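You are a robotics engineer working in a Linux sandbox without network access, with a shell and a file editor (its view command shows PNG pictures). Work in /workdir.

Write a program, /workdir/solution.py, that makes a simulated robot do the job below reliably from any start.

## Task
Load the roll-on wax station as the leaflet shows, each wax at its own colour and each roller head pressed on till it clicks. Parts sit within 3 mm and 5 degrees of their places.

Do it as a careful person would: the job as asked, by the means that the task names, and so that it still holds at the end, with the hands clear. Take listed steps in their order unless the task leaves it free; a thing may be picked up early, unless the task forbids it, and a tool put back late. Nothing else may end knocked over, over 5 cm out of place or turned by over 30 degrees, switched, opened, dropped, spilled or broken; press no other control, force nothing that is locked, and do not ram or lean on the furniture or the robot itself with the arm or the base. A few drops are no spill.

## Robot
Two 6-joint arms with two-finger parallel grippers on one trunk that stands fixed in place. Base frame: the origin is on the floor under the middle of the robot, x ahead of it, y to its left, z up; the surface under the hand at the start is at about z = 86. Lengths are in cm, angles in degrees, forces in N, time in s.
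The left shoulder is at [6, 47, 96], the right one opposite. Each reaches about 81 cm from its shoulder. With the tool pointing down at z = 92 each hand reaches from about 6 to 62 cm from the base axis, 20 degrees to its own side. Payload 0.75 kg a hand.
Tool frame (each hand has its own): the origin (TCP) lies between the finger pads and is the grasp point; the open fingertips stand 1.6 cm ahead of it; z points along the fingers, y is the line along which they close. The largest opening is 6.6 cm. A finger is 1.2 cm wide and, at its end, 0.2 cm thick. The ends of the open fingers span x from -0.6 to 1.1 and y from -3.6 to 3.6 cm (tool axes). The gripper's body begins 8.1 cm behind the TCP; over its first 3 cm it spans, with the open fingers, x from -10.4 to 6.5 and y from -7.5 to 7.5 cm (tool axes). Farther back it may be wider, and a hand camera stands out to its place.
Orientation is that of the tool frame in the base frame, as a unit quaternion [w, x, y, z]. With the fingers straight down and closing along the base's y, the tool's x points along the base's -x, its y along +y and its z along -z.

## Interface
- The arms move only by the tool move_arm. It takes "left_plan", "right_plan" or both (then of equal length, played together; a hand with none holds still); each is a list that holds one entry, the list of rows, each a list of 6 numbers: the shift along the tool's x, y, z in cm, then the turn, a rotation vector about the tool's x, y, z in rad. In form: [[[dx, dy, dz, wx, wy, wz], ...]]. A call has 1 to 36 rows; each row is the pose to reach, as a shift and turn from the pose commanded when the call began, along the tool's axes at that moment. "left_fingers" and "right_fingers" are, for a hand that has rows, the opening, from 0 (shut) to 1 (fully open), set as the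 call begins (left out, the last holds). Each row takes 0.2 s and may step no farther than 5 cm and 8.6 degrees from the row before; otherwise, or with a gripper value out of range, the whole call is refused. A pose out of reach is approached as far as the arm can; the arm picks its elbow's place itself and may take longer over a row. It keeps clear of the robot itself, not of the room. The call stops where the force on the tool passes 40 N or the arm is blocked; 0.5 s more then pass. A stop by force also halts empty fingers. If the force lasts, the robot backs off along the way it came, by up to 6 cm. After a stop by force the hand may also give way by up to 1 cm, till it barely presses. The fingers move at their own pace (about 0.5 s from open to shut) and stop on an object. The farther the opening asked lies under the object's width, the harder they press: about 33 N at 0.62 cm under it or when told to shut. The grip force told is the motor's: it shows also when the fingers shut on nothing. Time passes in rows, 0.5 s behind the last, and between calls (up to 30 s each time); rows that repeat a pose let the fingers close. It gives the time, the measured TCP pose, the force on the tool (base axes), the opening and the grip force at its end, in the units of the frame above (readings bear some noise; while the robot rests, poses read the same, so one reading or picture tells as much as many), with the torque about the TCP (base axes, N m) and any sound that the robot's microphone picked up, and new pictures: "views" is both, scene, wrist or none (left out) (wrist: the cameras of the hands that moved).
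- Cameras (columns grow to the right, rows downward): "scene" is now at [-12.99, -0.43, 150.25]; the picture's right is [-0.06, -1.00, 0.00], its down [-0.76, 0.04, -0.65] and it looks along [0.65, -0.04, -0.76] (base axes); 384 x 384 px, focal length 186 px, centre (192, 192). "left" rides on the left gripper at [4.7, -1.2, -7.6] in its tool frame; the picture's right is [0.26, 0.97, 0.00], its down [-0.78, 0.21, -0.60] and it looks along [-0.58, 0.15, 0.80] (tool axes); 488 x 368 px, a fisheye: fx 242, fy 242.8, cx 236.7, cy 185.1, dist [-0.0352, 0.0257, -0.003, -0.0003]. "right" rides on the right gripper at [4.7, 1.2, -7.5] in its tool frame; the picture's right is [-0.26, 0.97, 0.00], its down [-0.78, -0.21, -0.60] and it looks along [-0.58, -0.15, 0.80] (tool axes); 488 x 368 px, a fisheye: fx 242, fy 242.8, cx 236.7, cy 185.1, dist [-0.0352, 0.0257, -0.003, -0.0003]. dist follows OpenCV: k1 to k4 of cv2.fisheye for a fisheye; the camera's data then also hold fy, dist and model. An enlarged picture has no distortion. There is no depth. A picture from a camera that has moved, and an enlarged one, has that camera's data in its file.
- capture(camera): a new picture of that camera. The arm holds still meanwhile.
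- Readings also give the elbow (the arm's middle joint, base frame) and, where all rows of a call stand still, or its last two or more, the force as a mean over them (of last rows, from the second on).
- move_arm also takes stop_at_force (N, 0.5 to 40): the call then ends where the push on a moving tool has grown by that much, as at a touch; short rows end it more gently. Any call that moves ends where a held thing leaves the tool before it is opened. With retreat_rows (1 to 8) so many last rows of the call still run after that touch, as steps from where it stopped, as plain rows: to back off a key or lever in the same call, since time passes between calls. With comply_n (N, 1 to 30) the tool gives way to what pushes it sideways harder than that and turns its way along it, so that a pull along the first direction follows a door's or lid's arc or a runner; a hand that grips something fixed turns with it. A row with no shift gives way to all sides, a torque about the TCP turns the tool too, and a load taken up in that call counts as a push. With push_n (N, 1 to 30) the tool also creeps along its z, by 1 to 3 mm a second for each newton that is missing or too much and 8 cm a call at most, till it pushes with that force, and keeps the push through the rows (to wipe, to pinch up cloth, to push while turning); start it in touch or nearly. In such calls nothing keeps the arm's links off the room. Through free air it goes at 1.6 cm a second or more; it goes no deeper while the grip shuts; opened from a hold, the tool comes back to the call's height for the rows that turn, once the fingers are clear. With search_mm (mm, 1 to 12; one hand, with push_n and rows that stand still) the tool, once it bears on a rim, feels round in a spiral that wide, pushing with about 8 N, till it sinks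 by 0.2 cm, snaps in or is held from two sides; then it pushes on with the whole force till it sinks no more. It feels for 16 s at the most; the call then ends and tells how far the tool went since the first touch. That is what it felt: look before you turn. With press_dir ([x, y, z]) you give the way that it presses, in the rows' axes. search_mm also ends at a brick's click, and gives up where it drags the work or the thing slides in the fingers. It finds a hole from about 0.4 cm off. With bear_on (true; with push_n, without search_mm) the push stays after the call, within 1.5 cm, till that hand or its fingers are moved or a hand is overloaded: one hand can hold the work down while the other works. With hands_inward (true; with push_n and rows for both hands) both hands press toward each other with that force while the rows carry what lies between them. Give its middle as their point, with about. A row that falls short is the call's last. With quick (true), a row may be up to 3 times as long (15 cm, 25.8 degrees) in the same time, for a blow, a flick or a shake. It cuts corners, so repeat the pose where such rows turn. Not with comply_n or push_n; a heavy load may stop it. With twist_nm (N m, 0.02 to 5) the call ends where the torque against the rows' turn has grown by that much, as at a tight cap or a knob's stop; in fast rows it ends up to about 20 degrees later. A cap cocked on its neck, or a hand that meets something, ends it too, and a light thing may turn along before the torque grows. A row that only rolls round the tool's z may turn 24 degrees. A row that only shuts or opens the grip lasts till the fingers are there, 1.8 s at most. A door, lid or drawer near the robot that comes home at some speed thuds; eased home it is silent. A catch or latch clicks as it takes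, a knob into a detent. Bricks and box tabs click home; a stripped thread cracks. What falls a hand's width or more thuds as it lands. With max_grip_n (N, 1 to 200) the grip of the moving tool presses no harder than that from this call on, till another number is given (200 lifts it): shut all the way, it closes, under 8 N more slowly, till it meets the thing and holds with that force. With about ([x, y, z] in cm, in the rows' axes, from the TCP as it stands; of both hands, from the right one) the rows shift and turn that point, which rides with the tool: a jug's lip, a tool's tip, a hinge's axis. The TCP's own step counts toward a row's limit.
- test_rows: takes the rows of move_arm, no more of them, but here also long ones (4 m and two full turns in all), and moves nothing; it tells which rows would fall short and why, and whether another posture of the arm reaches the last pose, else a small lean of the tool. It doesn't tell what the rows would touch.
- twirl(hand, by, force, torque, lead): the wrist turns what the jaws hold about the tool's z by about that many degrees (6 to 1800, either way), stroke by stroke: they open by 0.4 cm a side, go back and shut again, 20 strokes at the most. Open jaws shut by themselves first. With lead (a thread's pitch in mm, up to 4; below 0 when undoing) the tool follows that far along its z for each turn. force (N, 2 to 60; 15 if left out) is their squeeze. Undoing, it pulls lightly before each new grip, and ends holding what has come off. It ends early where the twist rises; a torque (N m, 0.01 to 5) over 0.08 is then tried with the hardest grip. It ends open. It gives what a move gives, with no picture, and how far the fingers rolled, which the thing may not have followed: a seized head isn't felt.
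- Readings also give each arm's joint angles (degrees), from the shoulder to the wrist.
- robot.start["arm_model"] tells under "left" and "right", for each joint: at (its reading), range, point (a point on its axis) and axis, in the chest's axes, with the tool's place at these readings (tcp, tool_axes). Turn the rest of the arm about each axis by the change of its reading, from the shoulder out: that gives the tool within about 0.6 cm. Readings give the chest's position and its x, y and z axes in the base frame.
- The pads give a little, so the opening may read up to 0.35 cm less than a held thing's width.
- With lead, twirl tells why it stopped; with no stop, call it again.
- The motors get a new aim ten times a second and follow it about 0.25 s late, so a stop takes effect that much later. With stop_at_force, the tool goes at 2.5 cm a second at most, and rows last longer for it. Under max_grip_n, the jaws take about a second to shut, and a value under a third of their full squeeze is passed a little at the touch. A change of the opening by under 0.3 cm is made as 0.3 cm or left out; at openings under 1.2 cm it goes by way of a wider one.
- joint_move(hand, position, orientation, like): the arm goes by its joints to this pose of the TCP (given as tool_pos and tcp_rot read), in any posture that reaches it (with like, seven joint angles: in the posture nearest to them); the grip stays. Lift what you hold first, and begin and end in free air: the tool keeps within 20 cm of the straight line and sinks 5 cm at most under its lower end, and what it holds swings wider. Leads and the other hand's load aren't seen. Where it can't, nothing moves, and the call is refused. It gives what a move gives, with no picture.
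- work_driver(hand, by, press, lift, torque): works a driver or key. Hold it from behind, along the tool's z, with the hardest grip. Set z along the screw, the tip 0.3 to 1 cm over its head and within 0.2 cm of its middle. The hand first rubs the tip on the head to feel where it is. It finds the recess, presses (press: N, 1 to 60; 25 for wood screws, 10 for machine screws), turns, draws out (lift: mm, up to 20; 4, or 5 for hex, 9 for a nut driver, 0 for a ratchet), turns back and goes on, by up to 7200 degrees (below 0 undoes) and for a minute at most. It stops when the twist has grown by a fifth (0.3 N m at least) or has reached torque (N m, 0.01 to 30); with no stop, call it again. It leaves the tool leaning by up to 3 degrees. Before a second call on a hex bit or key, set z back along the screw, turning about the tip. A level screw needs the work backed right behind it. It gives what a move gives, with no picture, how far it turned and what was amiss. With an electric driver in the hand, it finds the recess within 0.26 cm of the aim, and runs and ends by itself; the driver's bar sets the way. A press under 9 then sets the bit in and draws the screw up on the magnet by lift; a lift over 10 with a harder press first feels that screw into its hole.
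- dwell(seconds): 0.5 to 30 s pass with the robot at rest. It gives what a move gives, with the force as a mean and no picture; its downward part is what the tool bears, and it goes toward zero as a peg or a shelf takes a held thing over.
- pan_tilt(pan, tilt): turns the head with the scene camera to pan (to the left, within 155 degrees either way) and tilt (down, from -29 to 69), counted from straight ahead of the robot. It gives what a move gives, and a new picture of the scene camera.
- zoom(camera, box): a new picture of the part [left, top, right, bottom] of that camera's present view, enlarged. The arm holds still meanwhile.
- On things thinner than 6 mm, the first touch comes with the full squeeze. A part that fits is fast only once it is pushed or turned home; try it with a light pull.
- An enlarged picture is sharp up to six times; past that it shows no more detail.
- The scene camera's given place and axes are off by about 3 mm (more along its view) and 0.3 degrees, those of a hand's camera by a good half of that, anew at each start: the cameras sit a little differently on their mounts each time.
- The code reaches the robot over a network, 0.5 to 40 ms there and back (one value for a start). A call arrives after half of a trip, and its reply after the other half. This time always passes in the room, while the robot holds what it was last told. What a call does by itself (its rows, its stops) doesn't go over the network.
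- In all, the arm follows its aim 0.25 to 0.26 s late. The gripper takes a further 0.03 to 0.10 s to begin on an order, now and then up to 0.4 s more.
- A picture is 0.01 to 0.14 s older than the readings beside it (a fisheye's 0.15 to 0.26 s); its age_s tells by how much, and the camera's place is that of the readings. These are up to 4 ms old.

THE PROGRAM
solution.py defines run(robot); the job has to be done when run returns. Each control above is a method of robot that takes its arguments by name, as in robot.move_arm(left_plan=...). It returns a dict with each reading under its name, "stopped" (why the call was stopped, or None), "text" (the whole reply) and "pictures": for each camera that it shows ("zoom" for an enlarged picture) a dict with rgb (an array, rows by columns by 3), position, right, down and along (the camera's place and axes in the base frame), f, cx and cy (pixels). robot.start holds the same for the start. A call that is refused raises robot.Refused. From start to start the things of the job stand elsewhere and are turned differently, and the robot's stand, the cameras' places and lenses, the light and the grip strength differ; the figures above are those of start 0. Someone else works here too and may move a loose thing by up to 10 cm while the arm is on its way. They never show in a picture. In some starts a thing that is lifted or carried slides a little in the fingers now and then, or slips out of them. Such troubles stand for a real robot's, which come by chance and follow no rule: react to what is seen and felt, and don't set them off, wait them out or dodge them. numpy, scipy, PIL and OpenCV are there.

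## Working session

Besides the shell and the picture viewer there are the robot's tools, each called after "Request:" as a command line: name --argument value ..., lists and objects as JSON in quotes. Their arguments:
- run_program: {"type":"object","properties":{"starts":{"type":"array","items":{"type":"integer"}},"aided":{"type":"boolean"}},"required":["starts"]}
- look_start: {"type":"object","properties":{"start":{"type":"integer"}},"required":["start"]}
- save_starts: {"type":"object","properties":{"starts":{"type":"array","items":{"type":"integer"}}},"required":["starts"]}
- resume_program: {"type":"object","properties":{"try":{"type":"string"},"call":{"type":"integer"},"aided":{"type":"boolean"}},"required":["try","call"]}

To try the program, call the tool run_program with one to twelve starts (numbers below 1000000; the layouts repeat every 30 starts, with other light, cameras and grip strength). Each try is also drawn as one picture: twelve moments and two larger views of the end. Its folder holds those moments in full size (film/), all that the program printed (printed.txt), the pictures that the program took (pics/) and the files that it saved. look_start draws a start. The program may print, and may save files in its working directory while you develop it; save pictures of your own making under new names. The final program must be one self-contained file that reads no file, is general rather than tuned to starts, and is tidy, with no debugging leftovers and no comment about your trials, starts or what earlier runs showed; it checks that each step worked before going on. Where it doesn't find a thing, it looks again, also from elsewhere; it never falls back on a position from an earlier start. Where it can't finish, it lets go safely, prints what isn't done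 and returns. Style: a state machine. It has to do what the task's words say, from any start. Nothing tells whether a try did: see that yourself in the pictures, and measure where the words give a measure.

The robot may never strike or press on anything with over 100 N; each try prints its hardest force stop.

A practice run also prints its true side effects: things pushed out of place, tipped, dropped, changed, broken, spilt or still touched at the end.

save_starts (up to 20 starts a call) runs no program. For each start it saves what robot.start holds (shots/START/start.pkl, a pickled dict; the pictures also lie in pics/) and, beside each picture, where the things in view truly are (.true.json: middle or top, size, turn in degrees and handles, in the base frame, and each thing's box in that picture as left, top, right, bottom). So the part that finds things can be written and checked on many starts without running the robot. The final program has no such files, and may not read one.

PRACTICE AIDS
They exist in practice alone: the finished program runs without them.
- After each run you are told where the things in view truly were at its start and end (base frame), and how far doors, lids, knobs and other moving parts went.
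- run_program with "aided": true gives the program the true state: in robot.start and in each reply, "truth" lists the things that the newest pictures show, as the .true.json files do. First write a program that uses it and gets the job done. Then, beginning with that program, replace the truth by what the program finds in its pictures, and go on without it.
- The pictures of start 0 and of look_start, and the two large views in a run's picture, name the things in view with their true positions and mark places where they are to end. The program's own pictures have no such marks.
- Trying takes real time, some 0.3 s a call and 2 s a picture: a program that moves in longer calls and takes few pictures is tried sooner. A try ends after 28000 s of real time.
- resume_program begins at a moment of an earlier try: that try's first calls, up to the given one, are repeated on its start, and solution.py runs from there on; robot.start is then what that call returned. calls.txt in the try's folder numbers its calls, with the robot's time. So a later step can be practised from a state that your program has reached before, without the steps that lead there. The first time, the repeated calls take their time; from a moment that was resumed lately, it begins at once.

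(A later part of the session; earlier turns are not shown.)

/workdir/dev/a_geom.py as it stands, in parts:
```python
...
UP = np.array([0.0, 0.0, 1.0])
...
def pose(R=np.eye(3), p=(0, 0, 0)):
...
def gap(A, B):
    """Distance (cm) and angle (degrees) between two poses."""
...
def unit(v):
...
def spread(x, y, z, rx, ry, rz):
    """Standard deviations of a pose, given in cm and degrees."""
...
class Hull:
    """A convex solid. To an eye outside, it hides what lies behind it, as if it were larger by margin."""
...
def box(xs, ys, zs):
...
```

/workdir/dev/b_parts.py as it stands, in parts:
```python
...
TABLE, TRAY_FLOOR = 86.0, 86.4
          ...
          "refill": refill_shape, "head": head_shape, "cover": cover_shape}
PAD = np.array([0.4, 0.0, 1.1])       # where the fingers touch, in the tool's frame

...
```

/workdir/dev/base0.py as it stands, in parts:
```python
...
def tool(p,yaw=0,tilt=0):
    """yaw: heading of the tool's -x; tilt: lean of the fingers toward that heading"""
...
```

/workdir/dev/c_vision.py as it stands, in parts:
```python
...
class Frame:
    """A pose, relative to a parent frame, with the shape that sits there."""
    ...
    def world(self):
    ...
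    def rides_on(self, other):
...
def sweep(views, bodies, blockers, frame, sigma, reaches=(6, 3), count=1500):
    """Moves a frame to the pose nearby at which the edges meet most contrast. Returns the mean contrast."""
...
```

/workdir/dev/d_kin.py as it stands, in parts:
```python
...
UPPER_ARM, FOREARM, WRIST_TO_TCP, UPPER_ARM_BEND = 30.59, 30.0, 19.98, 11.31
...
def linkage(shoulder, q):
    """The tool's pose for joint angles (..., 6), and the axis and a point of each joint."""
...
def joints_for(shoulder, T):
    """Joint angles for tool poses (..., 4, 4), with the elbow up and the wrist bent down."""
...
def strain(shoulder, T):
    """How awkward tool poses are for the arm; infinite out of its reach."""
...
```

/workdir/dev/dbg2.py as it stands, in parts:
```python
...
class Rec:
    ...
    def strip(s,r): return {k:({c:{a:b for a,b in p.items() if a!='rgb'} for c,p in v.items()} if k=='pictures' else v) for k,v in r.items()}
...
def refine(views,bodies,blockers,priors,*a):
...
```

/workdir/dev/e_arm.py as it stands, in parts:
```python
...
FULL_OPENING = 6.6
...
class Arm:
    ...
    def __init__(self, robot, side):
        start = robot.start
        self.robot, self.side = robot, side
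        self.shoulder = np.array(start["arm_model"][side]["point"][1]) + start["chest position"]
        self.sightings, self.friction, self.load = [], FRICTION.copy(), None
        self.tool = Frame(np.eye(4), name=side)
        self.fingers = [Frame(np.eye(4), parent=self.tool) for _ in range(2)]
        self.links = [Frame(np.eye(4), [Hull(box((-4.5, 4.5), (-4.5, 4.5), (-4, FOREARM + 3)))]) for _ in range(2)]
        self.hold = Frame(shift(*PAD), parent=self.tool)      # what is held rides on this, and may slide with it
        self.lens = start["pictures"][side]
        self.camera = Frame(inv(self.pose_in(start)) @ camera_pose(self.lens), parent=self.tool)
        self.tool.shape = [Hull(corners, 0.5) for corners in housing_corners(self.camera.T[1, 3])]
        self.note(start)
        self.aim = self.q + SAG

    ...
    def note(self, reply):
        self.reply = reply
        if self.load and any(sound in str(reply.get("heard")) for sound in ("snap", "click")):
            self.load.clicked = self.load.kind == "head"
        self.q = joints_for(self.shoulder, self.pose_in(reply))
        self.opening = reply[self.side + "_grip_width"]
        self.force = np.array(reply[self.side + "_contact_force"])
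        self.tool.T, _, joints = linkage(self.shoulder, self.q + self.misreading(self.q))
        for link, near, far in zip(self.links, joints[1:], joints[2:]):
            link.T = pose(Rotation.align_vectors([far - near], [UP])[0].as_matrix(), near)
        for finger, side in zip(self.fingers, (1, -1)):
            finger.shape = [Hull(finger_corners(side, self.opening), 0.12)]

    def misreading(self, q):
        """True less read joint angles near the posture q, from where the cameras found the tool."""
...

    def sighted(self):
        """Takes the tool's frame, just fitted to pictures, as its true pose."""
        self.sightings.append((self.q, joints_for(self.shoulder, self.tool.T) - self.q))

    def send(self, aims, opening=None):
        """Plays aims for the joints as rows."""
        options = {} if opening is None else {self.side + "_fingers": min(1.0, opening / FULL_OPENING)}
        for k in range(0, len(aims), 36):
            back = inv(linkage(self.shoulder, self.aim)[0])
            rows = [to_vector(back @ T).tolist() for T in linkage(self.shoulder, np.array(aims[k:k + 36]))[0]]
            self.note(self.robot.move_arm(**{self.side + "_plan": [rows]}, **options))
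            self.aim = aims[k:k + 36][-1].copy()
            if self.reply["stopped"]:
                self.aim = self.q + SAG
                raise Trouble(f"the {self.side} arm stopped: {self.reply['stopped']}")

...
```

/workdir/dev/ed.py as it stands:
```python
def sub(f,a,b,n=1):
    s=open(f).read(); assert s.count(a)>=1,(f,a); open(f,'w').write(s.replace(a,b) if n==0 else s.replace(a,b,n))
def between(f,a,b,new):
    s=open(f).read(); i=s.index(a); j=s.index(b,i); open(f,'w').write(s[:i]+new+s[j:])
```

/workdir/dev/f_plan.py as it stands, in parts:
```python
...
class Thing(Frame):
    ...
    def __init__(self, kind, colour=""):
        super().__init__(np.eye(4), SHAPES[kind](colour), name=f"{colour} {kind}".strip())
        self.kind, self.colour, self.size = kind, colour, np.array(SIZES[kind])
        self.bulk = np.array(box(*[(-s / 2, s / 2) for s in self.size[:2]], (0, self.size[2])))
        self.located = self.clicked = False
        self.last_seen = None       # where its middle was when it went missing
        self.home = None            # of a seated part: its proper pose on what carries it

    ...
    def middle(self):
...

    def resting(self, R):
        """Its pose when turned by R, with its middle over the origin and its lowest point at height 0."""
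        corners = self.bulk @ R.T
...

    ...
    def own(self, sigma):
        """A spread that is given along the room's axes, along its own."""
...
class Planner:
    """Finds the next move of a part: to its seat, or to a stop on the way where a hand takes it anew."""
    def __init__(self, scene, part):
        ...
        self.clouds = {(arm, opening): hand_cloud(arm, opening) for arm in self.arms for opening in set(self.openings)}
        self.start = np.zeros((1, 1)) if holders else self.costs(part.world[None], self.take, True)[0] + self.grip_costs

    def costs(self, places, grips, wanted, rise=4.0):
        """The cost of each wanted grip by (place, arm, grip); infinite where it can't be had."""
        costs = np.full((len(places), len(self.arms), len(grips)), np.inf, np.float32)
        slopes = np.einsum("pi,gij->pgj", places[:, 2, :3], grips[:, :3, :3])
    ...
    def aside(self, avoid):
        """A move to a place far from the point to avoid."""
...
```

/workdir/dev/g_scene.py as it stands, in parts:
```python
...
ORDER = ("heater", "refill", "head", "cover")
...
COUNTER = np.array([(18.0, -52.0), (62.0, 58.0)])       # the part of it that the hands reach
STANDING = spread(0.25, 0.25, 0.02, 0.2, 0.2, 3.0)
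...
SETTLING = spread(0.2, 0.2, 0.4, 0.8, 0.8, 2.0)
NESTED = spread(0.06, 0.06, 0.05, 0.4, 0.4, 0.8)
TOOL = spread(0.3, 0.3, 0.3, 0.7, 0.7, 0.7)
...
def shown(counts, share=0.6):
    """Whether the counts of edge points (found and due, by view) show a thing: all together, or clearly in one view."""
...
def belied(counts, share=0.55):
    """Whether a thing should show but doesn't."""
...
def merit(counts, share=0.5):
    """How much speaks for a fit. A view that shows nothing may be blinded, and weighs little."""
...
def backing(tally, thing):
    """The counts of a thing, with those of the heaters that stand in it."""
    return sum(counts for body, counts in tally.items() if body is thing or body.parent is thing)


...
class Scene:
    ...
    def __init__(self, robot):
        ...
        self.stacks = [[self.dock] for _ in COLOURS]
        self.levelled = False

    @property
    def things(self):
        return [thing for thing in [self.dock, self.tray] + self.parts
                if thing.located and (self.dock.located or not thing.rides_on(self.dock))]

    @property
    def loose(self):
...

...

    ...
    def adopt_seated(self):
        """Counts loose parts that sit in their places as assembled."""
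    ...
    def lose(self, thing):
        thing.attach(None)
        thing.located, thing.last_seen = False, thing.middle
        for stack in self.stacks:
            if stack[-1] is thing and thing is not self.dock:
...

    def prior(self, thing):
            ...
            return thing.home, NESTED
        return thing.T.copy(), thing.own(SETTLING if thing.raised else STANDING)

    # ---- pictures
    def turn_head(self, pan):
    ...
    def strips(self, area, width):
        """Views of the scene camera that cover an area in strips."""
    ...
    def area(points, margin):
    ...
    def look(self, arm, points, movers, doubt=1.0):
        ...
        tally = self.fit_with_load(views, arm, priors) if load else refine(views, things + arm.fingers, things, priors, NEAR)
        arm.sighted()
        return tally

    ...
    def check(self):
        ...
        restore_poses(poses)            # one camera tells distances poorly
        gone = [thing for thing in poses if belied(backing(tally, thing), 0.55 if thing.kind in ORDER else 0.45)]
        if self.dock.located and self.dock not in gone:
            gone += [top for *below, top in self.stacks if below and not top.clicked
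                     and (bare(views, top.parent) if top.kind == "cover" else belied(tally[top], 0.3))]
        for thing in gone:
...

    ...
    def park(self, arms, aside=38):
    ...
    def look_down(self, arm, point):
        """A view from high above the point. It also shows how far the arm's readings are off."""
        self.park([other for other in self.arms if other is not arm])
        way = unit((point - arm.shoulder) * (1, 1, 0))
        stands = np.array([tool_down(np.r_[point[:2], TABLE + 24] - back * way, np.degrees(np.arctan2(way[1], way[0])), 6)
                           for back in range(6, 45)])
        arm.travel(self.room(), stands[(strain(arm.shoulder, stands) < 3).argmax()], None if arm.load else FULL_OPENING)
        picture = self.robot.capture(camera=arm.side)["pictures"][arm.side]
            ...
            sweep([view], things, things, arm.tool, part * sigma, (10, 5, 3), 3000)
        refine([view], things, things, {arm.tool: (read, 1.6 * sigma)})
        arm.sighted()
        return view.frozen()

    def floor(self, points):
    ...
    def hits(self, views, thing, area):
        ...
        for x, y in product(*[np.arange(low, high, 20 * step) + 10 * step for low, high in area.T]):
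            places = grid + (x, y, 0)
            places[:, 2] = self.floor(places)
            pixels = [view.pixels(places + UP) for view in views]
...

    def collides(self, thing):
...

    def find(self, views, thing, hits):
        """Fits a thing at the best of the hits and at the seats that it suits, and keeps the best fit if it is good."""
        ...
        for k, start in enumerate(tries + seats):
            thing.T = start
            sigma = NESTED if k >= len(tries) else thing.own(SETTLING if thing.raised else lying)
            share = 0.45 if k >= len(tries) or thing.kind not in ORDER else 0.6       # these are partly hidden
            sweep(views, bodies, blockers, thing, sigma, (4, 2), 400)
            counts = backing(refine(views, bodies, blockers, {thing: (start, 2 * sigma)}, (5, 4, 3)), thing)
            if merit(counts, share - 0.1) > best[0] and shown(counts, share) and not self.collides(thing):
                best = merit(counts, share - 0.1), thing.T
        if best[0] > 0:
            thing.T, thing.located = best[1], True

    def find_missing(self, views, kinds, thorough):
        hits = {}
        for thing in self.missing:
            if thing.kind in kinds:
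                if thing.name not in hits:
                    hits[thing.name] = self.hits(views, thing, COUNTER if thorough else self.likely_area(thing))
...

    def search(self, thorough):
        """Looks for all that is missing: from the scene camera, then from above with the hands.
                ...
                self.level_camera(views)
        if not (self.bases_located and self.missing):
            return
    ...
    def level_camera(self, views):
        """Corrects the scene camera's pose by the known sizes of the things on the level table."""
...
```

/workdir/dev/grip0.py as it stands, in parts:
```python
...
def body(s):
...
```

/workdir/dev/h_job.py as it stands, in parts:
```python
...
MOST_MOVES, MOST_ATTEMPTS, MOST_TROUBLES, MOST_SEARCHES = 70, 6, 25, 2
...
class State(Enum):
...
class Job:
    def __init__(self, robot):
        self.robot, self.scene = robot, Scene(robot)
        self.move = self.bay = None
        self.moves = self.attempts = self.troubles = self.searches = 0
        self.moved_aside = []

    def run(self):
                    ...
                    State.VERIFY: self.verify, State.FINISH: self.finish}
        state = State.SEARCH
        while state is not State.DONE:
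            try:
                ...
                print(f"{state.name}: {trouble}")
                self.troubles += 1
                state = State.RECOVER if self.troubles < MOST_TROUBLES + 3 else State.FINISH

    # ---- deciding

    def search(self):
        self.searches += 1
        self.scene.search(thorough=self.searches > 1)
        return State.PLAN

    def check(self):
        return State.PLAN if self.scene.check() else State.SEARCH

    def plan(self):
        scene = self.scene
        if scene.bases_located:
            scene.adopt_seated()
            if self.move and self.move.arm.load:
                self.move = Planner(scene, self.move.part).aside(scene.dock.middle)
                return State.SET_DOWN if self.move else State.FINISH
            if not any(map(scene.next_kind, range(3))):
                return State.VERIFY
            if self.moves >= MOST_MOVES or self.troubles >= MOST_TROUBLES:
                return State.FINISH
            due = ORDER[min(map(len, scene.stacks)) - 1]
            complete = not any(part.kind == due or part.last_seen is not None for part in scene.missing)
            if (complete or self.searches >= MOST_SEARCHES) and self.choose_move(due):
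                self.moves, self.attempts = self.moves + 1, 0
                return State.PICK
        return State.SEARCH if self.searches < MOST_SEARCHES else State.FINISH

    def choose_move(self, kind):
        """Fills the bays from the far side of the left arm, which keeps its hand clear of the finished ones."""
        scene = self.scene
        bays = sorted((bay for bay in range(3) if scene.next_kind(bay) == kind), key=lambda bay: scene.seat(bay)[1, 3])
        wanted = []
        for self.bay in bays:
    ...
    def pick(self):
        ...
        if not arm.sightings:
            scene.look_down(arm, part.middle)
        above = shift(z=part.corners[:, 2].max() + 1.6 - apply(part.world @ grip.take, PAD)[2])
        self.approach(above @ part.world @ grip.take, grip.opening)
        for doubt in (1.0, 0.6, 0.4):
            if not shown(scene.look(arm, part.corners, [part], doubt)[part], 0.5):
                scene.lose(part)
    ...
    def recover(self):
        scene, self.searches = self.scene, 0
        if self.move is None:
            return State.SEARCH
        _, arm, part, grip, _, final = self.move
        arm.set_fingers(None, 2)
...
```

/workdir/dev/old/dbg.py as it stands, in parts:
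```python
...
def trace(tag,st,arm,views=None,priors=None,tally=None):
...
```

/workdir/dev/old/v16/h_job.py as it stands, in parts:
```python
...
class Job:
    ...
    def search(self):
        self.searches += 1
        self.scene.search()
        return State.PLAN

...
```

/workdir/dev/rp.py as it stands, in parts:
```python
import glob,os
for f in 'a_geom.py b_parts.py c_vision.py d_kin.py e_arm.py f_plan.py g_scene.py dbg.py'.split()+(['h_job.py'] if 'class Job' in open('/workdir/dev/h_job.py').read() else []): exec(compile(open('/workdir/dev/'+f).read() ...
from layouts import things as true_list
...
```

View /workdir/v/a.png

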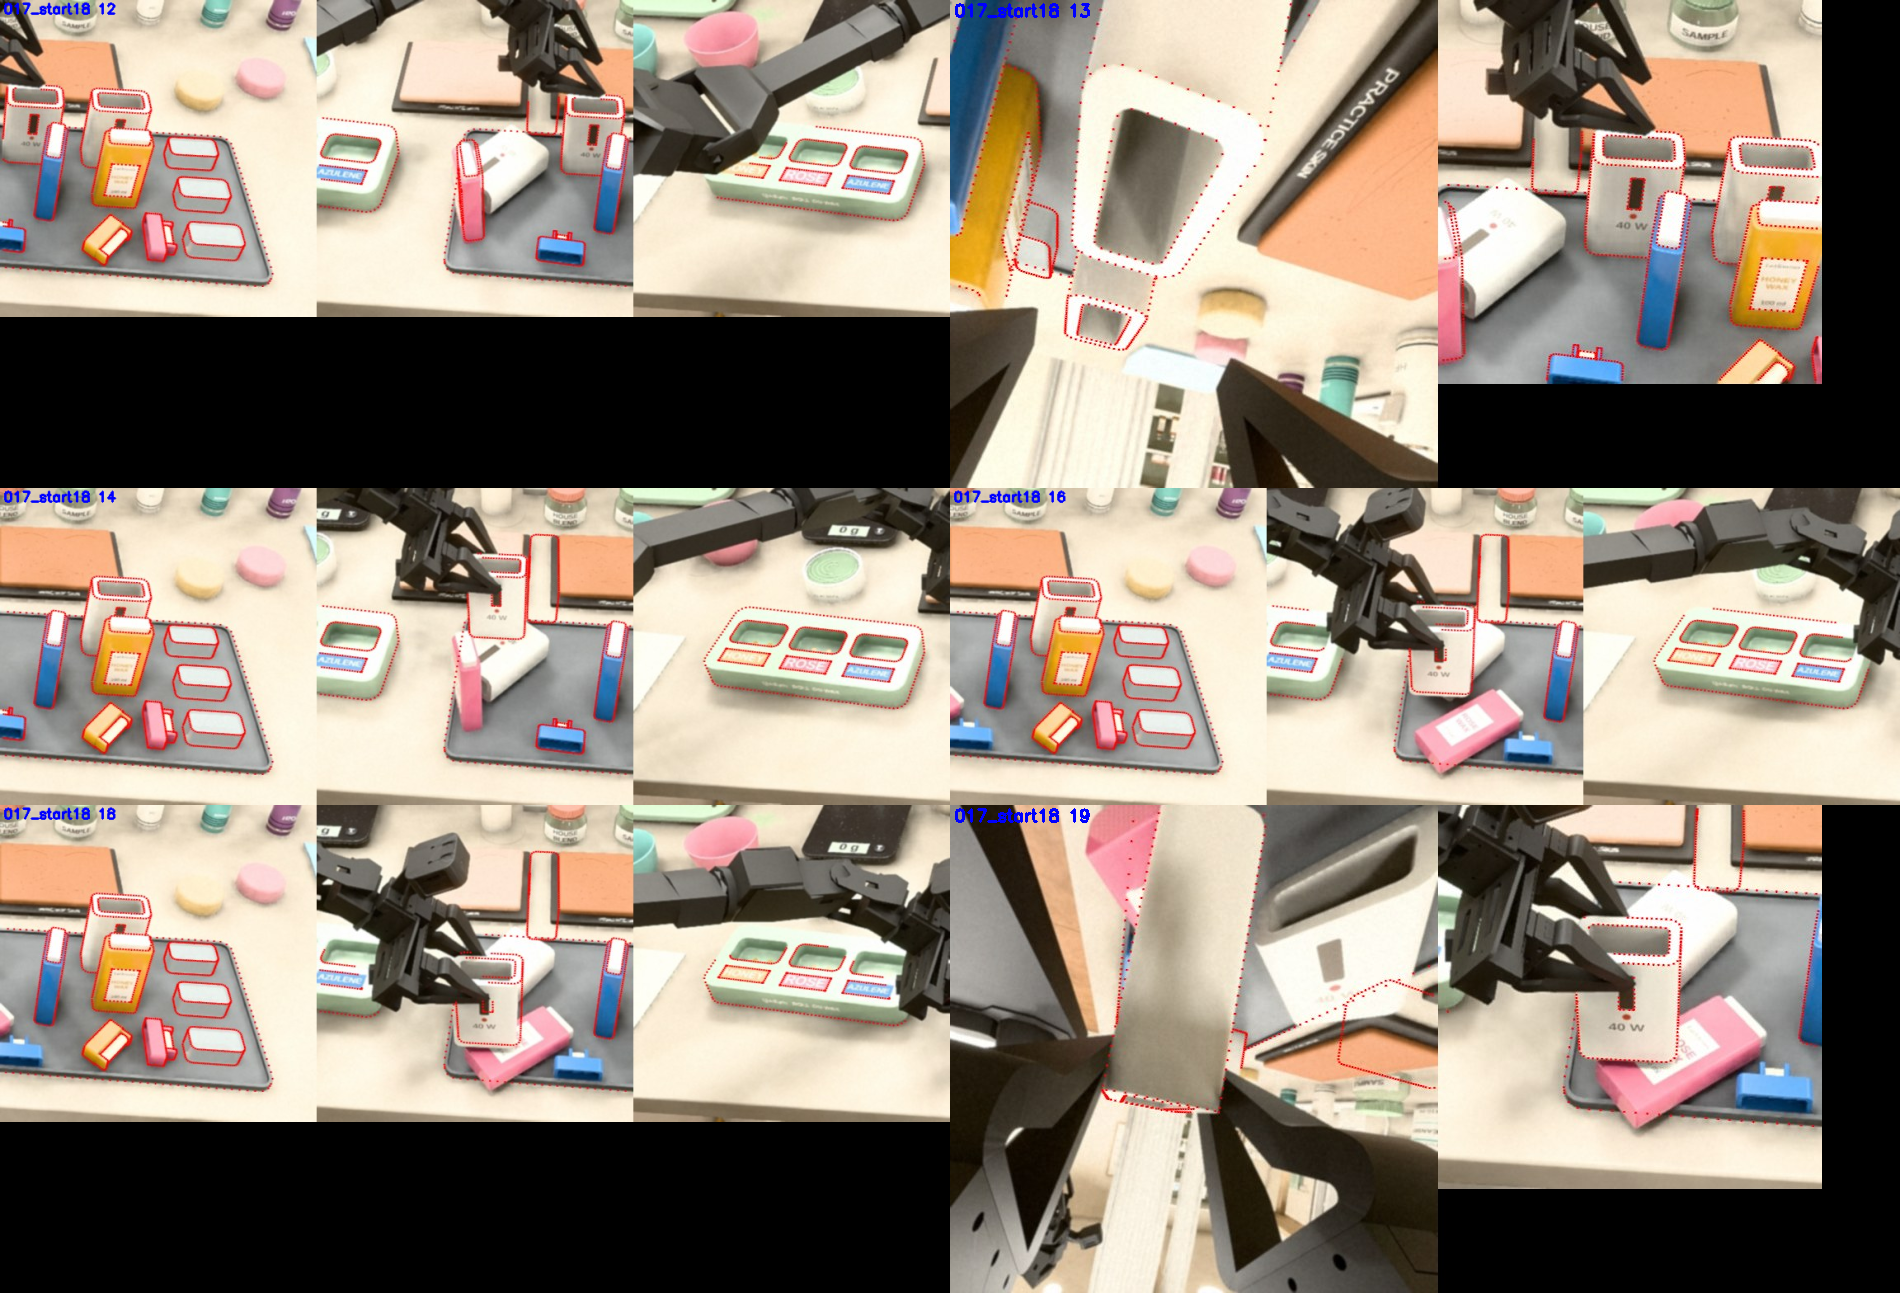

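```bash
cd /workdir; python3 - <<'E'
import re,glob,numpy as np
M=[];N=[]
for f in glob.glob('runs/01[567]*/trace.txt'):
    for l in open(f):
        m=re.search(r'look#\d+ \w mis \[([^\]]*)\] all ([\d/+]+)',l)
        if m:
            c=np.array(re.findall(r'\d+',m[2]),float); M.append((np.abs(np.array(m[1].split(),float)).max(),f[5:16],l[:70].strip())); N.append((c[0],c[1],c[2],c[3]))
M.sort(reverse=True)
for m in M[:8]: print(m)
N=np.array(N); print(len(N),np.percentile(N[:,0],[0,.5,2,10,50]),np.percentile(N[:,0]/N[:,1].clip(1),[0,.5,2,10,50]))
D=[]
for f in glob.glob('runs/01[567]*/trace.txt'):
    for l in open(f):
        m=re.search(r'down#\d+ \w+ \[([^\]]*)\] (\d+)/(\d+)',l)
        if m: D.append((int(m[2]),round(int(m[2])/int(m[3]),2),np.abs(np.array(m[1].split(),float)).max()))
D=np.array(D); print(len(D),np.sort(D[:,0])[:14],np.sort(D[:,1])[:10],np.sort(D[:,2])[-10:])
E
sed -n 1,12p layouts.py
```

```text
(np.float64(10.5), '017_start16', '1006   look#133 r mis [-4.5 -.8 .3 9.5 1.7 -10.5] all 243/330+86/94 |')
(np.float64(8.9), '017_start15', '1540   look#190 l mis [3.2 -.7 .1 -5.9 1.1 8.9] all 217/339+120/187 |')
(np.float64(8.9), '016_start0/', '1142   look#153 r mis [5.1 .1 -.2 -8.9 -3.1 7.9] all 253/366+248/276 |')
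(np.float64(8.8), '017_start16', '994   look#132 r mis [-4 -.3 .7 8 1 -8.8] all 207/323+62/63 | tool [-.')
(np.float64(8.2), '017_start16', '984   look#130 r mis [-3.3 .3 -.3 5.6 2.3 -8.2] all 267/354+292/342 |')
(np.float64(7.9), '015_start7/', '369   look#35 r mis [-.5 4.4 -7.9 -1.6 5.9 2.7] all 599/717+1307/1387')
(np.float64(7.8), '017_start16', '895   look#117 r mis [-3.4 -.2 .2 5.2 2.2 -7.8] all 289/394+338/372 |')
(np.float64(7.8), '017_start16', '443   look#54 r mis [-3.6 -.3 .3 5.6 .4 -7.8] all 316/461+686/869 | re')
2660 [121.    149.885 178.    254.    459.5  ] [0.24955117 0.47975626 0.52016671 0.60256296 0.71860521]
190 [  2.  19.  21.  31.  67. 175. 187. 187. 188. 197. 222. 225. 225. 269.] [0.47 0.5  0.56 0.59 0.61 0.62 0.63 0.63 0.63 0.64] [ 6.3  6.3  6.3  6.4  6.4  6.9  7.5  7.9 11.1 27.1]
import json,pickle,numpy as np,cv2
def things(s):
    th={}
    for c in ['scene','left','right']:
        for t in json.load(open(f'/workdir/shots/{s}/pics/000_{c}.true.json'))['things']:
            if 'size' in t: th[(t['name'],tuple(t['centre']))]=t
    return list(th.values())
if __name__=='__main__':
    from tools import mont
    ims=[]
    for s in range(20):
        S=3.6
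```

```bash
cd /workdir/dev; python3 - <<'E'
from ed import *
# --- arm
sub('e_arm.py','''        self.links = [Frame(np.eye(4), [Hull(box((-4.5, 4.5), (-4.5, 4.5), (-4, FOREARM + 3)))]) for _ in range(2)]
''','''        self.links = [Frame(np.eye(4), [Hull(corners)]) for corners in LINK_CORNERS]
''')
sub('e_arm.py','''        self.tool.T, _, joints = linkage(self.shoulder, self.q + self.misreading(self.q))
        for link, near, far in zip(self.links, joints[1:], joints[2:]):
            link.T = pose(Rotation.align_vectors([far - near], [UP])[0].as_matrix(), near)
''','''        self.tool.T, axes, joints = linkage(self.shoulder, self.q + self.misreading(self.q))
        for link, near, far in zip(self.links, joints[1:], joints[2:]):
            link.T = pose(np.c_[np.cross(axes[1], unit(far - near)), axes[1], unit(far - near)], near)
''')
sub('b_parts.py','''PAD = np.array(''','''LINK_CORNERS = (box((-4, 4), (-4.5, 4.5), [-4]) + box((-10, 5), (-5, 5), (25, 35)),     # upper arm, with its bend
                box((-4.5, 4.5), (-4.5, 4.5), (-4, 33)))                                # forearm
PAD = np.array(''')
sub('e_arm.py','''    def sighted(self):
        """Takes the tool's frame, just fitted to pictures, as its true pose."""
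        self.sightings.append((self.q, joints_for(self.shoulder, self.tool.T) - self.q))
''','''    def sighted(self, tally):
        """Takes the tool's frame, just fitted to pictures, as its true pose, unless the fit is poor."""
        error = joints_for(self.shoulder, self.tool.T) - self.q
        if sum(tally.values())[:, 0].sum() > 100 and np.abs(error).max() < 15:
            self.sightings.append((self.q, error))
        else:
            self.note(self.reply)
''')
sub('e_arm.py','''        options = {} if opening is None else {self.side + "_fingers": min(1.0, opening / FULL_OPENING)}
''','''        options = {} if opening is None else {self.side + "_fingers": min(1.0, opening / FULL_OPENING)}
        aims = [aim for last, target in zip([self.aim, *aims], aims) for aim in self.in_steps(last, target)]
''')
sub('e_arm.py','''    def send(self, aims''','''    def in_steps(self, last, aim):
        """Aims that lead from the last one to this one in steps that a row can make."""
        distance, angle = gap(*linkage(self.shoulder, np.array([last, aim]))[0])
        return np.linspace(last, aim, int(max(distance / 4.5, angle / 8)) + 2)[1:]

    def send(self, aims''')
# --- things
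sub('f_plan.py','''        self.last_seen = None       # where''','''        self.false_alarms = 0       # how often it went missing and turned up in the same place
        self.last_seen = None       # where''')
sub('f_plan.py','''    def resting(self, R):''','''    @property
    def strictness(self):
        return 0.65 ** self.false_alarms

    def resting(self, R):''')
sub('f_plan.py','''        self.start = np.zeros((1, 1)) if holders else self.costs(part.world[None], self.take, True)[0] + self.grip_costs
''','''        self.start = np.zeros((1, 1)) if holders else self.costs(part.world[None], self.take, True)[0] + self.grip_costs
        for arm, failed in [] if holders else scene.failed_grips:
            near = [distance < 2 and angle < 25 for distance, angle in (gap(failed, T) for T in part.world @ self.take)]
            self.start[self.arms.index(arm), near] += 3.0
''')
# --- scene
sub('g_scene.py','''    """The counts of a thing, with those of the heaters that stand in it."""
    return sum(counts for body, counts in tally.items() if body is thing or body.parent is thing)''','''    """The counts of a thing, with those of the parts that it carries."""
    return sum(counts for body, counts in tally.items() if body.rides_on(thing))''')
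sub('g_scene.py','''        self.levelled = False

''','''        self.first_views, self.failed_grips = [], []
        self.levelled = False
        self.searches = 0           # for what is missing now

''')
sub('g_scene.py','''        thing.located, thing.last_seen = False, thing.middle
''','''        thing.located, thing.last_seen, self.searches = False, thing.middle, 0
''')
sub('g_scene.py','''        return thing.T.copy(), thing.own(SETTLING if thing.raised else STANDING)
''','''        return thing.T.copy(), thing.own(SETTLING if thing.raised else PROPPED if self.on_rim(thing) else STANDING)

    def on_rim(self, part):
        return np.ptp(self.floor(part.corners)) > 0
''')
sub('g_scene.py','''NESTED = spread''','''PROPPED = spread(0.3, 0.3, 0.3, 2.5, 2.5, 3.0)
NESTED = spread''')
sub('g_scene.py','''        arm.sighted()
        return tally''','''        arm.sighted(tally)
        return tally''')
sub('g_scene.py','''        gone = [thing for thing in poses if belied(backing(tally, thing), 0.55 if thing.kind in ORDER else 0.45)]
''','''        gone = [thing for thing in poses
                if belied(backing(tally, thing), (0.55 if thing.kind in ORDER else 0.45) * thing.strictness)]
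''')
sub('g_scene.py','''belied(tally[top], 0.3))]''','''belied(tally[top], 0.3 * top.strictness))]''')
sub('g_scene.py','''        way = unit((point - arm.shoulder) * (1, 1, 0))
''','''        work = np.r_[self.dock.corners, self.tray.corners]
        point = np.clip(point, work.min(0), work.max(0) - (0, 6, 0))
        way = unit((point - arm.shoulder) * (1, 1, 0))
''')
sub('g_scene.py','''stands[(strain(arm.shoulder, stands) < 3).argmax()]''','''stands[(strain(arm.shoulder, stands) < 2).argmax()]''')
sub('g_scene.py','''        refine([view], things, things, {arm.tool: (read, 1.6 * sigma)})
        arm.sighted()
''','''        arm.sighted(refine([view], things, things, {arm.tool: (read, 1.6 * sigma)}))
''')
sub('g_scene.py','''            places = grid + (x, y, 0)
''','''            places = grid[(grid[:, :2] + (x, y) < area[1] + step).all(1)] + (x, y, 0)
''')
sub('g_scene.py','''    def find(self, views, thing, hits):''','''    def in_background(self, part):
        """Whether what was taken for a part on the bare table was there already in the first pictures."""
        if self.floor(part.middle[None])[0] > TABLE:
            return False
        T = part.T
        counts = refine(self.first_views, [part], [part], {part: (T, part.own(STANDING))}, (4, 3))[part]
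        part.T = T
        return shown(counts, 0.45)

    def find(self, views, thing, hits):''')
between('g_scene.py','''            thing.T = start
            sigma = NESTED''','''    def find_missing''','''            thing.T = start
            propped = thing.kind in ORDER and self.on_rim(thing)
            sigma = NESTED if k >= len(tries) else thing.own(SETTLING if thing.raised else PROPPED if propped else lying)
            share = 0.45 if k >= len(tries) or thing.kind not in ORDER else 0.6       # these are partly hidden
            sweep(views, bodies, blockers, thing, sigma, (4, 2), 400)
            counts = backing(refine(views, bodies, blockers, {thing: (start, 2 * sigma)}, (5, 4, 3)), thing)
            if merit(counts, share - 0.1) > best[0] and shown(counts, share) and not self.collides(thing):
                if thing.kind not in ORDER or not self.in_background(thing):
                    best = merit(counts, share - 0.1), thing.T
        if best[0] > 0:
            thing.T, thing.located = best[1], True
            in_place = thing.last_seen is not None and np.linalg.norm(thing.middle - thing.last_seen) < 0.8
            thing.false_alarms = thing.false_alarms + 1 if in_place else 0

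''')
between('g_scene.py','''    def search(self, thorough):''','''        if not (self.bases_located and self.missing)''','''    def search(self):
        """Looks for all that is missing: from the scene camera, then from above with the hands.

        A second search is thorough: it covers the whole counter, with the head turned and the hands in other places.
        """
        thorough, self.searches = self.searches > 0, self.searches + 1
        self.park(self.arms, 48 if thorough else 38)
        self.turn_head(12 if thorough else 4)
        if not self.bases_located:
            views = self.strips(COUNTER, 40)
            self.find_missing(views, ("dock", "tray"), thorough)
            if self.bases_located and not self.levelled:
                self.level_camera(views)
                self.first_views = views
''')
# --- job
sub('h_job.py','''        self.moves = self.attempts = self.troubles = self.searches = 0
''','''        self.moves = self.attempts = self.troubles = 0
''')
sub('h_job.py','''        self.move = self.bay = None
''','''        self.move = self.bay = self.due = None
''')
sub('h_job.py','''                self.troubles += 1
''','''                self.troubles += 1
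                if state is State.PICK:
                    self.scene.failed_grips.append((self.move.arm, self.move.part.world @ self.move.grip.take))
''')
sub('h_job.py','''        self.searches += 1
        self.scene.search(thorough=self.searches > 1)
''','''        self.scene.search()
''')
sub('h_job.py','''        return State.PLAN if self.scene.check() else State.SEARCH
''','''        self.scene.check()
        return State.PLAN
''')
between('h_job.py','''    def plan(self):''','''    def choose_move''','''    def plan(self):
        scene = self.scene
        if scene.bases_located:
            scene.adopt_seated()
        due = min(map(len, scene.stacks)) - 1
        if due != self.due:
            self.due, scene.searches = due, 0
        needed = [thing for thing in scene.missing if thing.kind not in ORDER[due + 1:] or thing.last_seen is not None]
        if needed and scene.searches < MOST_SEARCHES:
            return State.SEARCH
        if not scene.bases_located:
            return State.FINISH
        if self.move and self.move.arm.load:
            self.move = Planner(scene, self.move.part).aside(scene.dock.middle)
            return State.SET_DOWN if self.move else State.FINISH
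        if due == len(ORDER):
            return State.VERIFY
        if self.moves < MOST_MOVES and self.troubles < MOST_TROUBLES and self.choose_move(ORDER[due]):
            self.moves, self.attempts = self.moves + 1, 0
            return State.PICK
        return State.FINISH

''')
sub('h_job.py','''        state = State.SEARCH
        while''','''        state = State.PLAN
        while''')
sub('h_job.py','''            scene.look_down(arm, part.middle)
''','''            scene.look_down(arm, part.middle)
''')
sub('h_job.py','''[part], doubt)[part], 0.5):''','''[part], doubt)[part], 0.5 * part.strictness):''')
sub('h_job.py','''        scene.adopt_seated()
        self.searches = 0
''','''        scene.adopt_seated()
        for thing in scene.things:
            thing.false_alarms = 0
''')
sub('h_job.py','''        scene, self.searches = self.scene, 0
        if self.move is None:
            return State.SEARCH
''','''        scene = self.scene
        if self.move is None:
            return State.PLAN
''')
E
grep -n "searches" [a-h]_*.py
```

```text
g_scene.py:77:        self.searches = 0           # for what is missing now
g_scene.py:132:        thing.located, thing.last_seen, self.searches = False, thing.middle, 0
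g_scene.py:356:        thorough, self.searches = self.searches > 0, self.searches + 1
h_job.py:64:            self.due, scene.searches = due, 0
h_job.py:66:        if needed and scene.searches < MOST_SEARCHES:
```

```bash
cd /workdir; grep -E "DROP|FOUND|LOST|TROUBLE|MOVE cover" runs/017_start15/trace.txt | awk '$1>900' | cut -c1-170 | head -24; grep -E "look#(13[4-9]|14[0-9])" runs/017_start15/trace.txt | cut -c1-30,75-190
```

```text
966 MOVE cover [27.51 -27 87.66] right to [28.65 -2.44 86.4] tilt 20 w 2.8 cost 4.9 call 632 real 1857
1008 MOVE cover [28.92 -2.4 87.69] left final [39.96 18.9 99.8] tilt 20 w 2.8 cost 0.1 call 662 real 1918
1031 DROP cover [28.98 -2.5 92.59] low 4.5 up [-.26 -.09 .96]
1034 TROUBLE Trouble('dropped')
1035   LOST cover [29.07 -2.44 92.6]
1064   FOUND cover [27.76 -5.12 87.96] up [-.01 .05 1]
1064 MOVE cover [27.76 -5.12 87.96] left final [39.96 18.9 99.8] tilt 30 w 2.8 cost 0.6 call 691 real 2017
1102   LOST cover [27.7 -5.07 88.01]
1102 TROUBLE Trouble('missed the cover')
1137   FOUND cover [27.99 -5.25 87.88] up [-.01 .05 1]
1137 MOVE cover [27.99 -5.25 87.88] left final [39.96 18.9 99.8] tilt 31 w 2.8 cost 0.6 call 719 real 2122
1168   LOST cover [28.01 -5.25 87.91]
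1168 TROUBLE Trouble('missed the cover')
1202   FOUND cover [28.52 -5.33 87.86] up [.01 .04 1]
1202 MOVE cover [28.52 -5.33 87.86] left final [39.96 18.9 99.8] tilt 29 w 2.8 cost 0.7 call 745 real 2220
1252 TROUBLE Trouble('the left arm stopped: stopped in row 5 (left hand): the force on the tool passed its limit at 46 N (the readings are from after the stop); the comma
1280 MOVE cover [30.77 5.17 87.69] left final [39.93 18.83 99.77] tilt 10 w 2.8 cost 0.2 call 794 real 2364
1288   LOST cover [30.61 5.27 87.66]
1288 TROUBLE Trouble('missed the cover')
1322   FOUND cover [30.28 5.83 87.85] up [-.02 -.01 1]
1322 MOVE cover [30.28 5.83 87.85] left final [39.93 18.83 99.77] tilt 19 w 2.8 cost 0.1 call 820 real 2446
1351   LOST cover [30.45 5.94 87.83]
1351 TROUBLE Trouble("the cover isn't where it was")
1385   FOUND cover [30.25 5.83 87.85] up [-.01 -.01 1]
1096   look#134 l mis [1.1 -.5r [.03 -.02 .01][.1 -.6 -.9] 77/136+88/122 | tool [-.24 -.49 -.34][-.1 1.1 .6] 47/92+76/96
1098   look#135 l mis [1 -.9 .01 .1 .04][-.1 0 .1] 78/137+58/99 | tool [.01 .03 -.04][-.6 .1 .3] 50/92+77/96
1162   look#142 l mis [.9 -.6 .01 -.01 .04][.2 0 -1.8] 70/136+93/120 | tool [-.14 -.28 -.17][-.2 .8 .4] 47/91+71/84
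1226   look#149 l mis [1.3 -.5 [-.04 -.17 -.09][-.5 -.7 .4] 89/137+81/121 | tool [.11 .01 .13][-.4 -.1 .1] 50/92+70/96
```

```bash
cd /workdir; python3 mo.py 2 017_start15:134,142,149,121,132,133; grep -E "#(12[0-9]|13[0-3])" runs/017_start15/trace.txt | cut -c1-100
```

```text
985   check#120 True rrefi:10/15 arefi:14/22 hhead:82/140 rhead:93/137
985   look#121 r mis [-.8 1.9 -1.8 1.2 .6 -2.2] all 374/468+464/573 | cover [-0 -.03 -.03][0 .2 -.2]
996   check#122 True rrefi:10/15 arefi:15/22 hhead:84/140 rhead:91/137 ccove:36/61
996   look#123 r mis [-1.3 1.2 -2.5 2.3 2.6 -2.8] all 163/302+169/169 | tool [.03 .2 -.31][-.6 .7 .3
1008   look#124 r mis [-1.5 1.3 -1.9 2.3 1.5 -3.5] all 240/326+239/244 | cover [-.13 -.17 -.01][-0 0
1008   check#125 True rrefi:10/15 arefi:15/22 hhead:83/140 rhead:93/137
1022   check#126 True 
1022   look#127 l mis [1.4 .1 -.3 -1.3 1.1 3.1] all 225/315+168/175 | cover [0 .01 .01][-0 -.2 .3] 1
1046   check#128 True rrefi:10/15 arefi:14/22 hhead:84/140
1047   find#129 ('refill', 'heater') missing []
1052   down#130 right [-1.1 2 -3.1 1.8 2.1 -2.8] 620/834
1064   down#131 left [1.5 -.8 .8 -1.4 -.1 3.9] 728/952
1064   find#132 ('heater', 'refill', 'head', 'cover') missing []
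1096   check#133 True 
```

View /workdir/v/a.png

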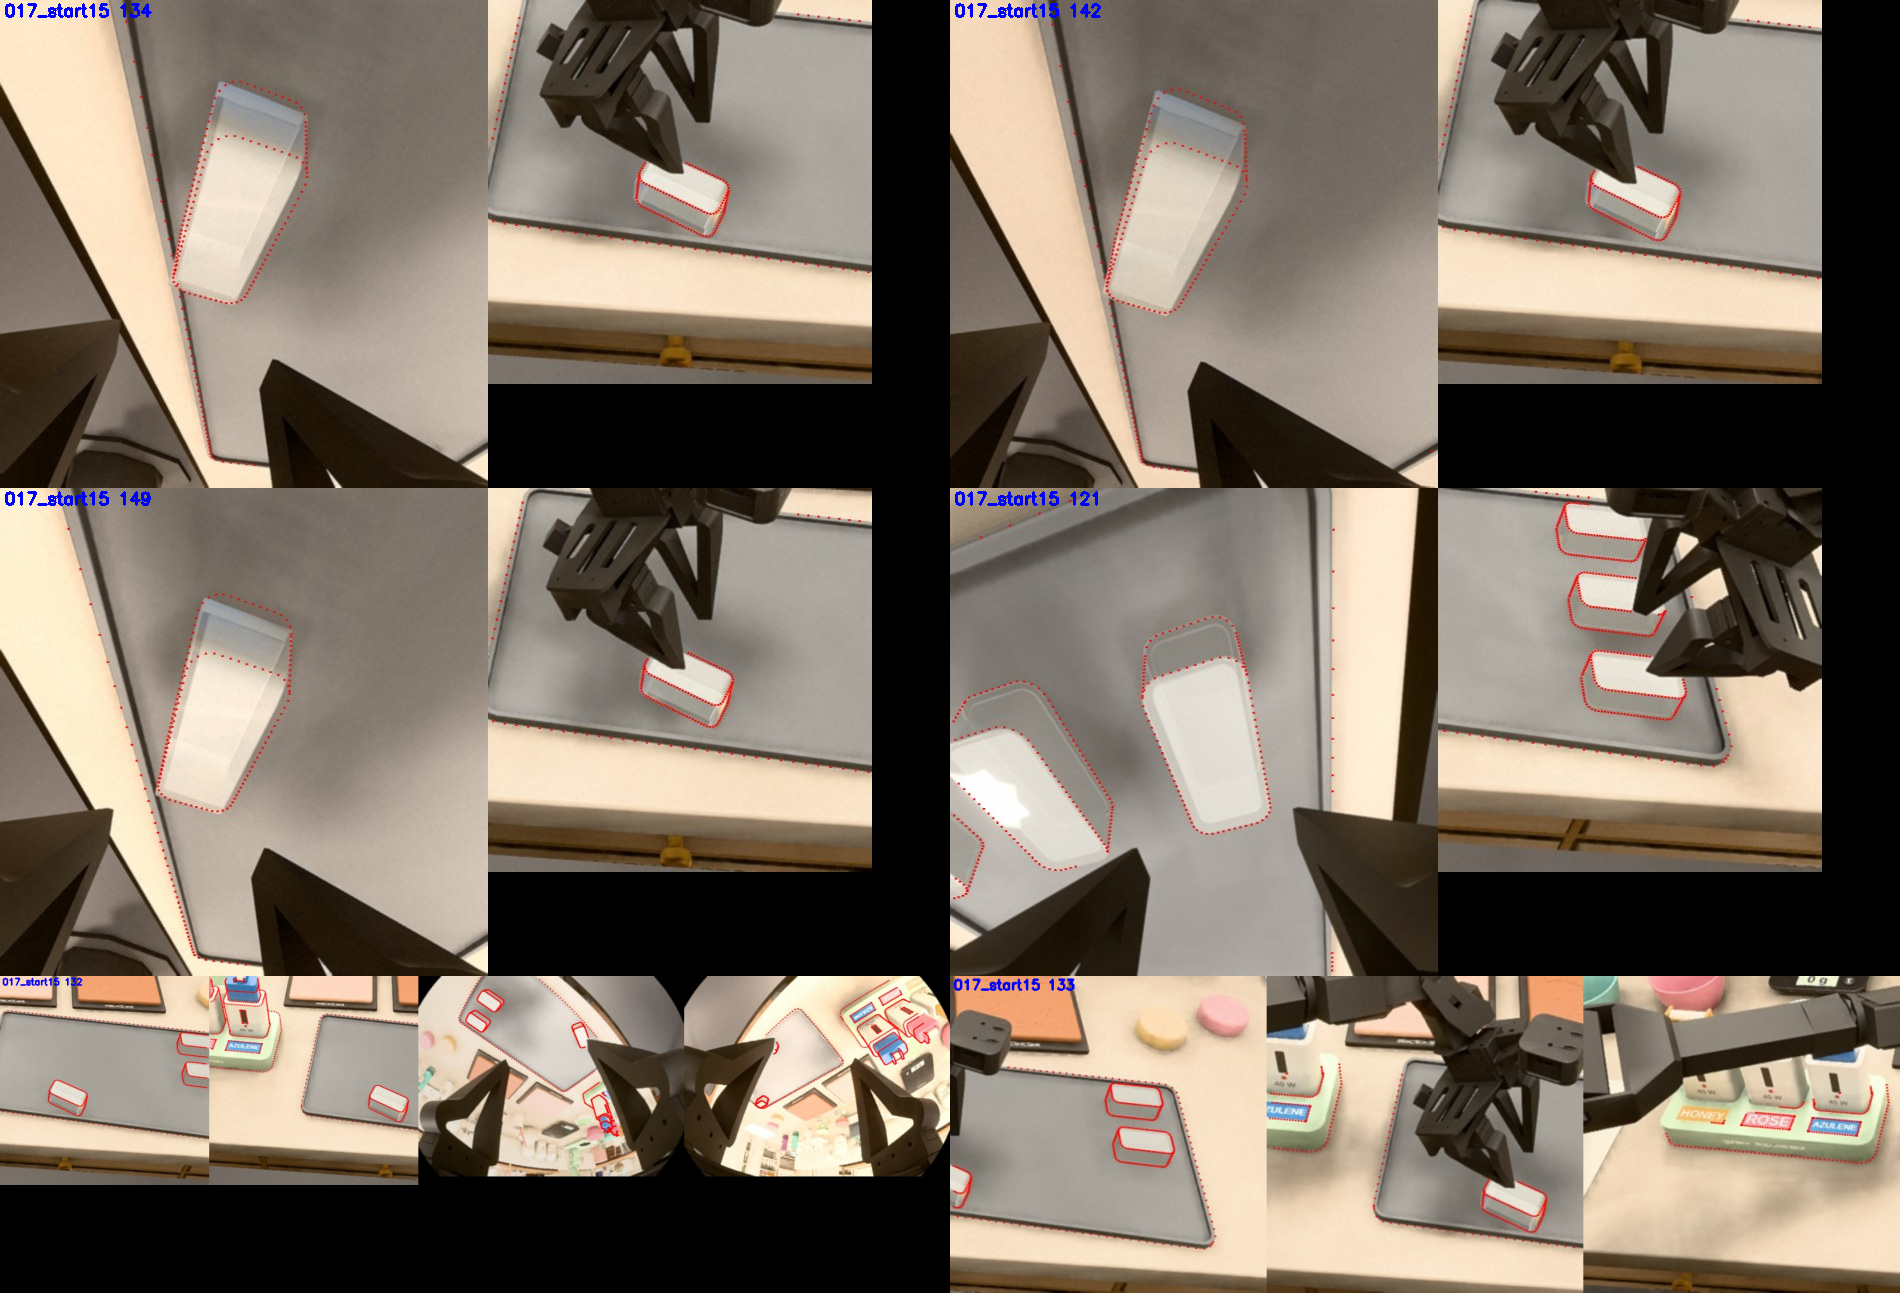

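```bash
cd /workdir; grep -h "TROUBLE" runs/01[3-7]*/trace.txt | sed -E "s/^[0-9]+ //; s/[0-9]+/N/g" | cut -c1-130 | sort | uniq -c | sort -rn; for f in runs/01[3-7]*/trace.txt; do grep -H -A6 -E "TROUBLE.*(slip|left the|no longer|lost)" $f | grep -E "TROUBLE|LOST|FOUND" | cut -c6-170; done
```

```text
     32 TROUBLE Trouble('something has been moved')
     21 TROUBLE Refused('row N steps farther than a row can; nothing moved')
     20 TROUBLE Trouble('dropped')
      7 TROUBLE Trouble('the left arm stopped: stopped in row N (left hand): the force on the tool passed its limit at N N (the readings a
      4 TROUBLE Trouble('no free way for the left arm')
      4 TROUBLE Trouble('missed the cover')
      2 TROUBLE Trouble('the left arm stopped: stopped in row N (left hand): the held thing left the tool; the commanded pose is now the m
      2 TROUBLE Trouble("the heater isn't where it was")
      2 TROUBLE Trouble("the cover isn't where it was")
      2 TROUBLE Trouble("the azulene head isn't where it was")
      1 TROUBLE Trouble('the honey head has shifted in the fingers')
      1 TROUBLE Trouble('missed the rose head')
      1 TROUBLE Trouble("the honey head doesn't click home")
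      1 TROUBLE Trouble("the azulene head doesn't click home")
015_start1/trace.txt:149 TROUBLE Trouble('the left arm stopped: stopped in row 6 (left hand): the held thing left the tool; the commanded pose is now the measured on
015_start1/trace.txt-150   LOST heater [46.07 -2.89 95.66]
015_start1/trace.txt-159   FOUND heater [46.09 -2.75 91.29] up [0 -.01 1]
016_start14/trace.txt:423 TROUBLE Trouble('the left arm stopped: stopped in row 6 (left hand): the held thing left the tool; the commanded pose is now the measured o
016_start14/trace.txt-424   LOST azulene refill [31.97 3.54 97.28]
016_start14/trace.txt-433   FOUND azulene refill [31.96 3.81 91.98] up [-0 -0 1]
```

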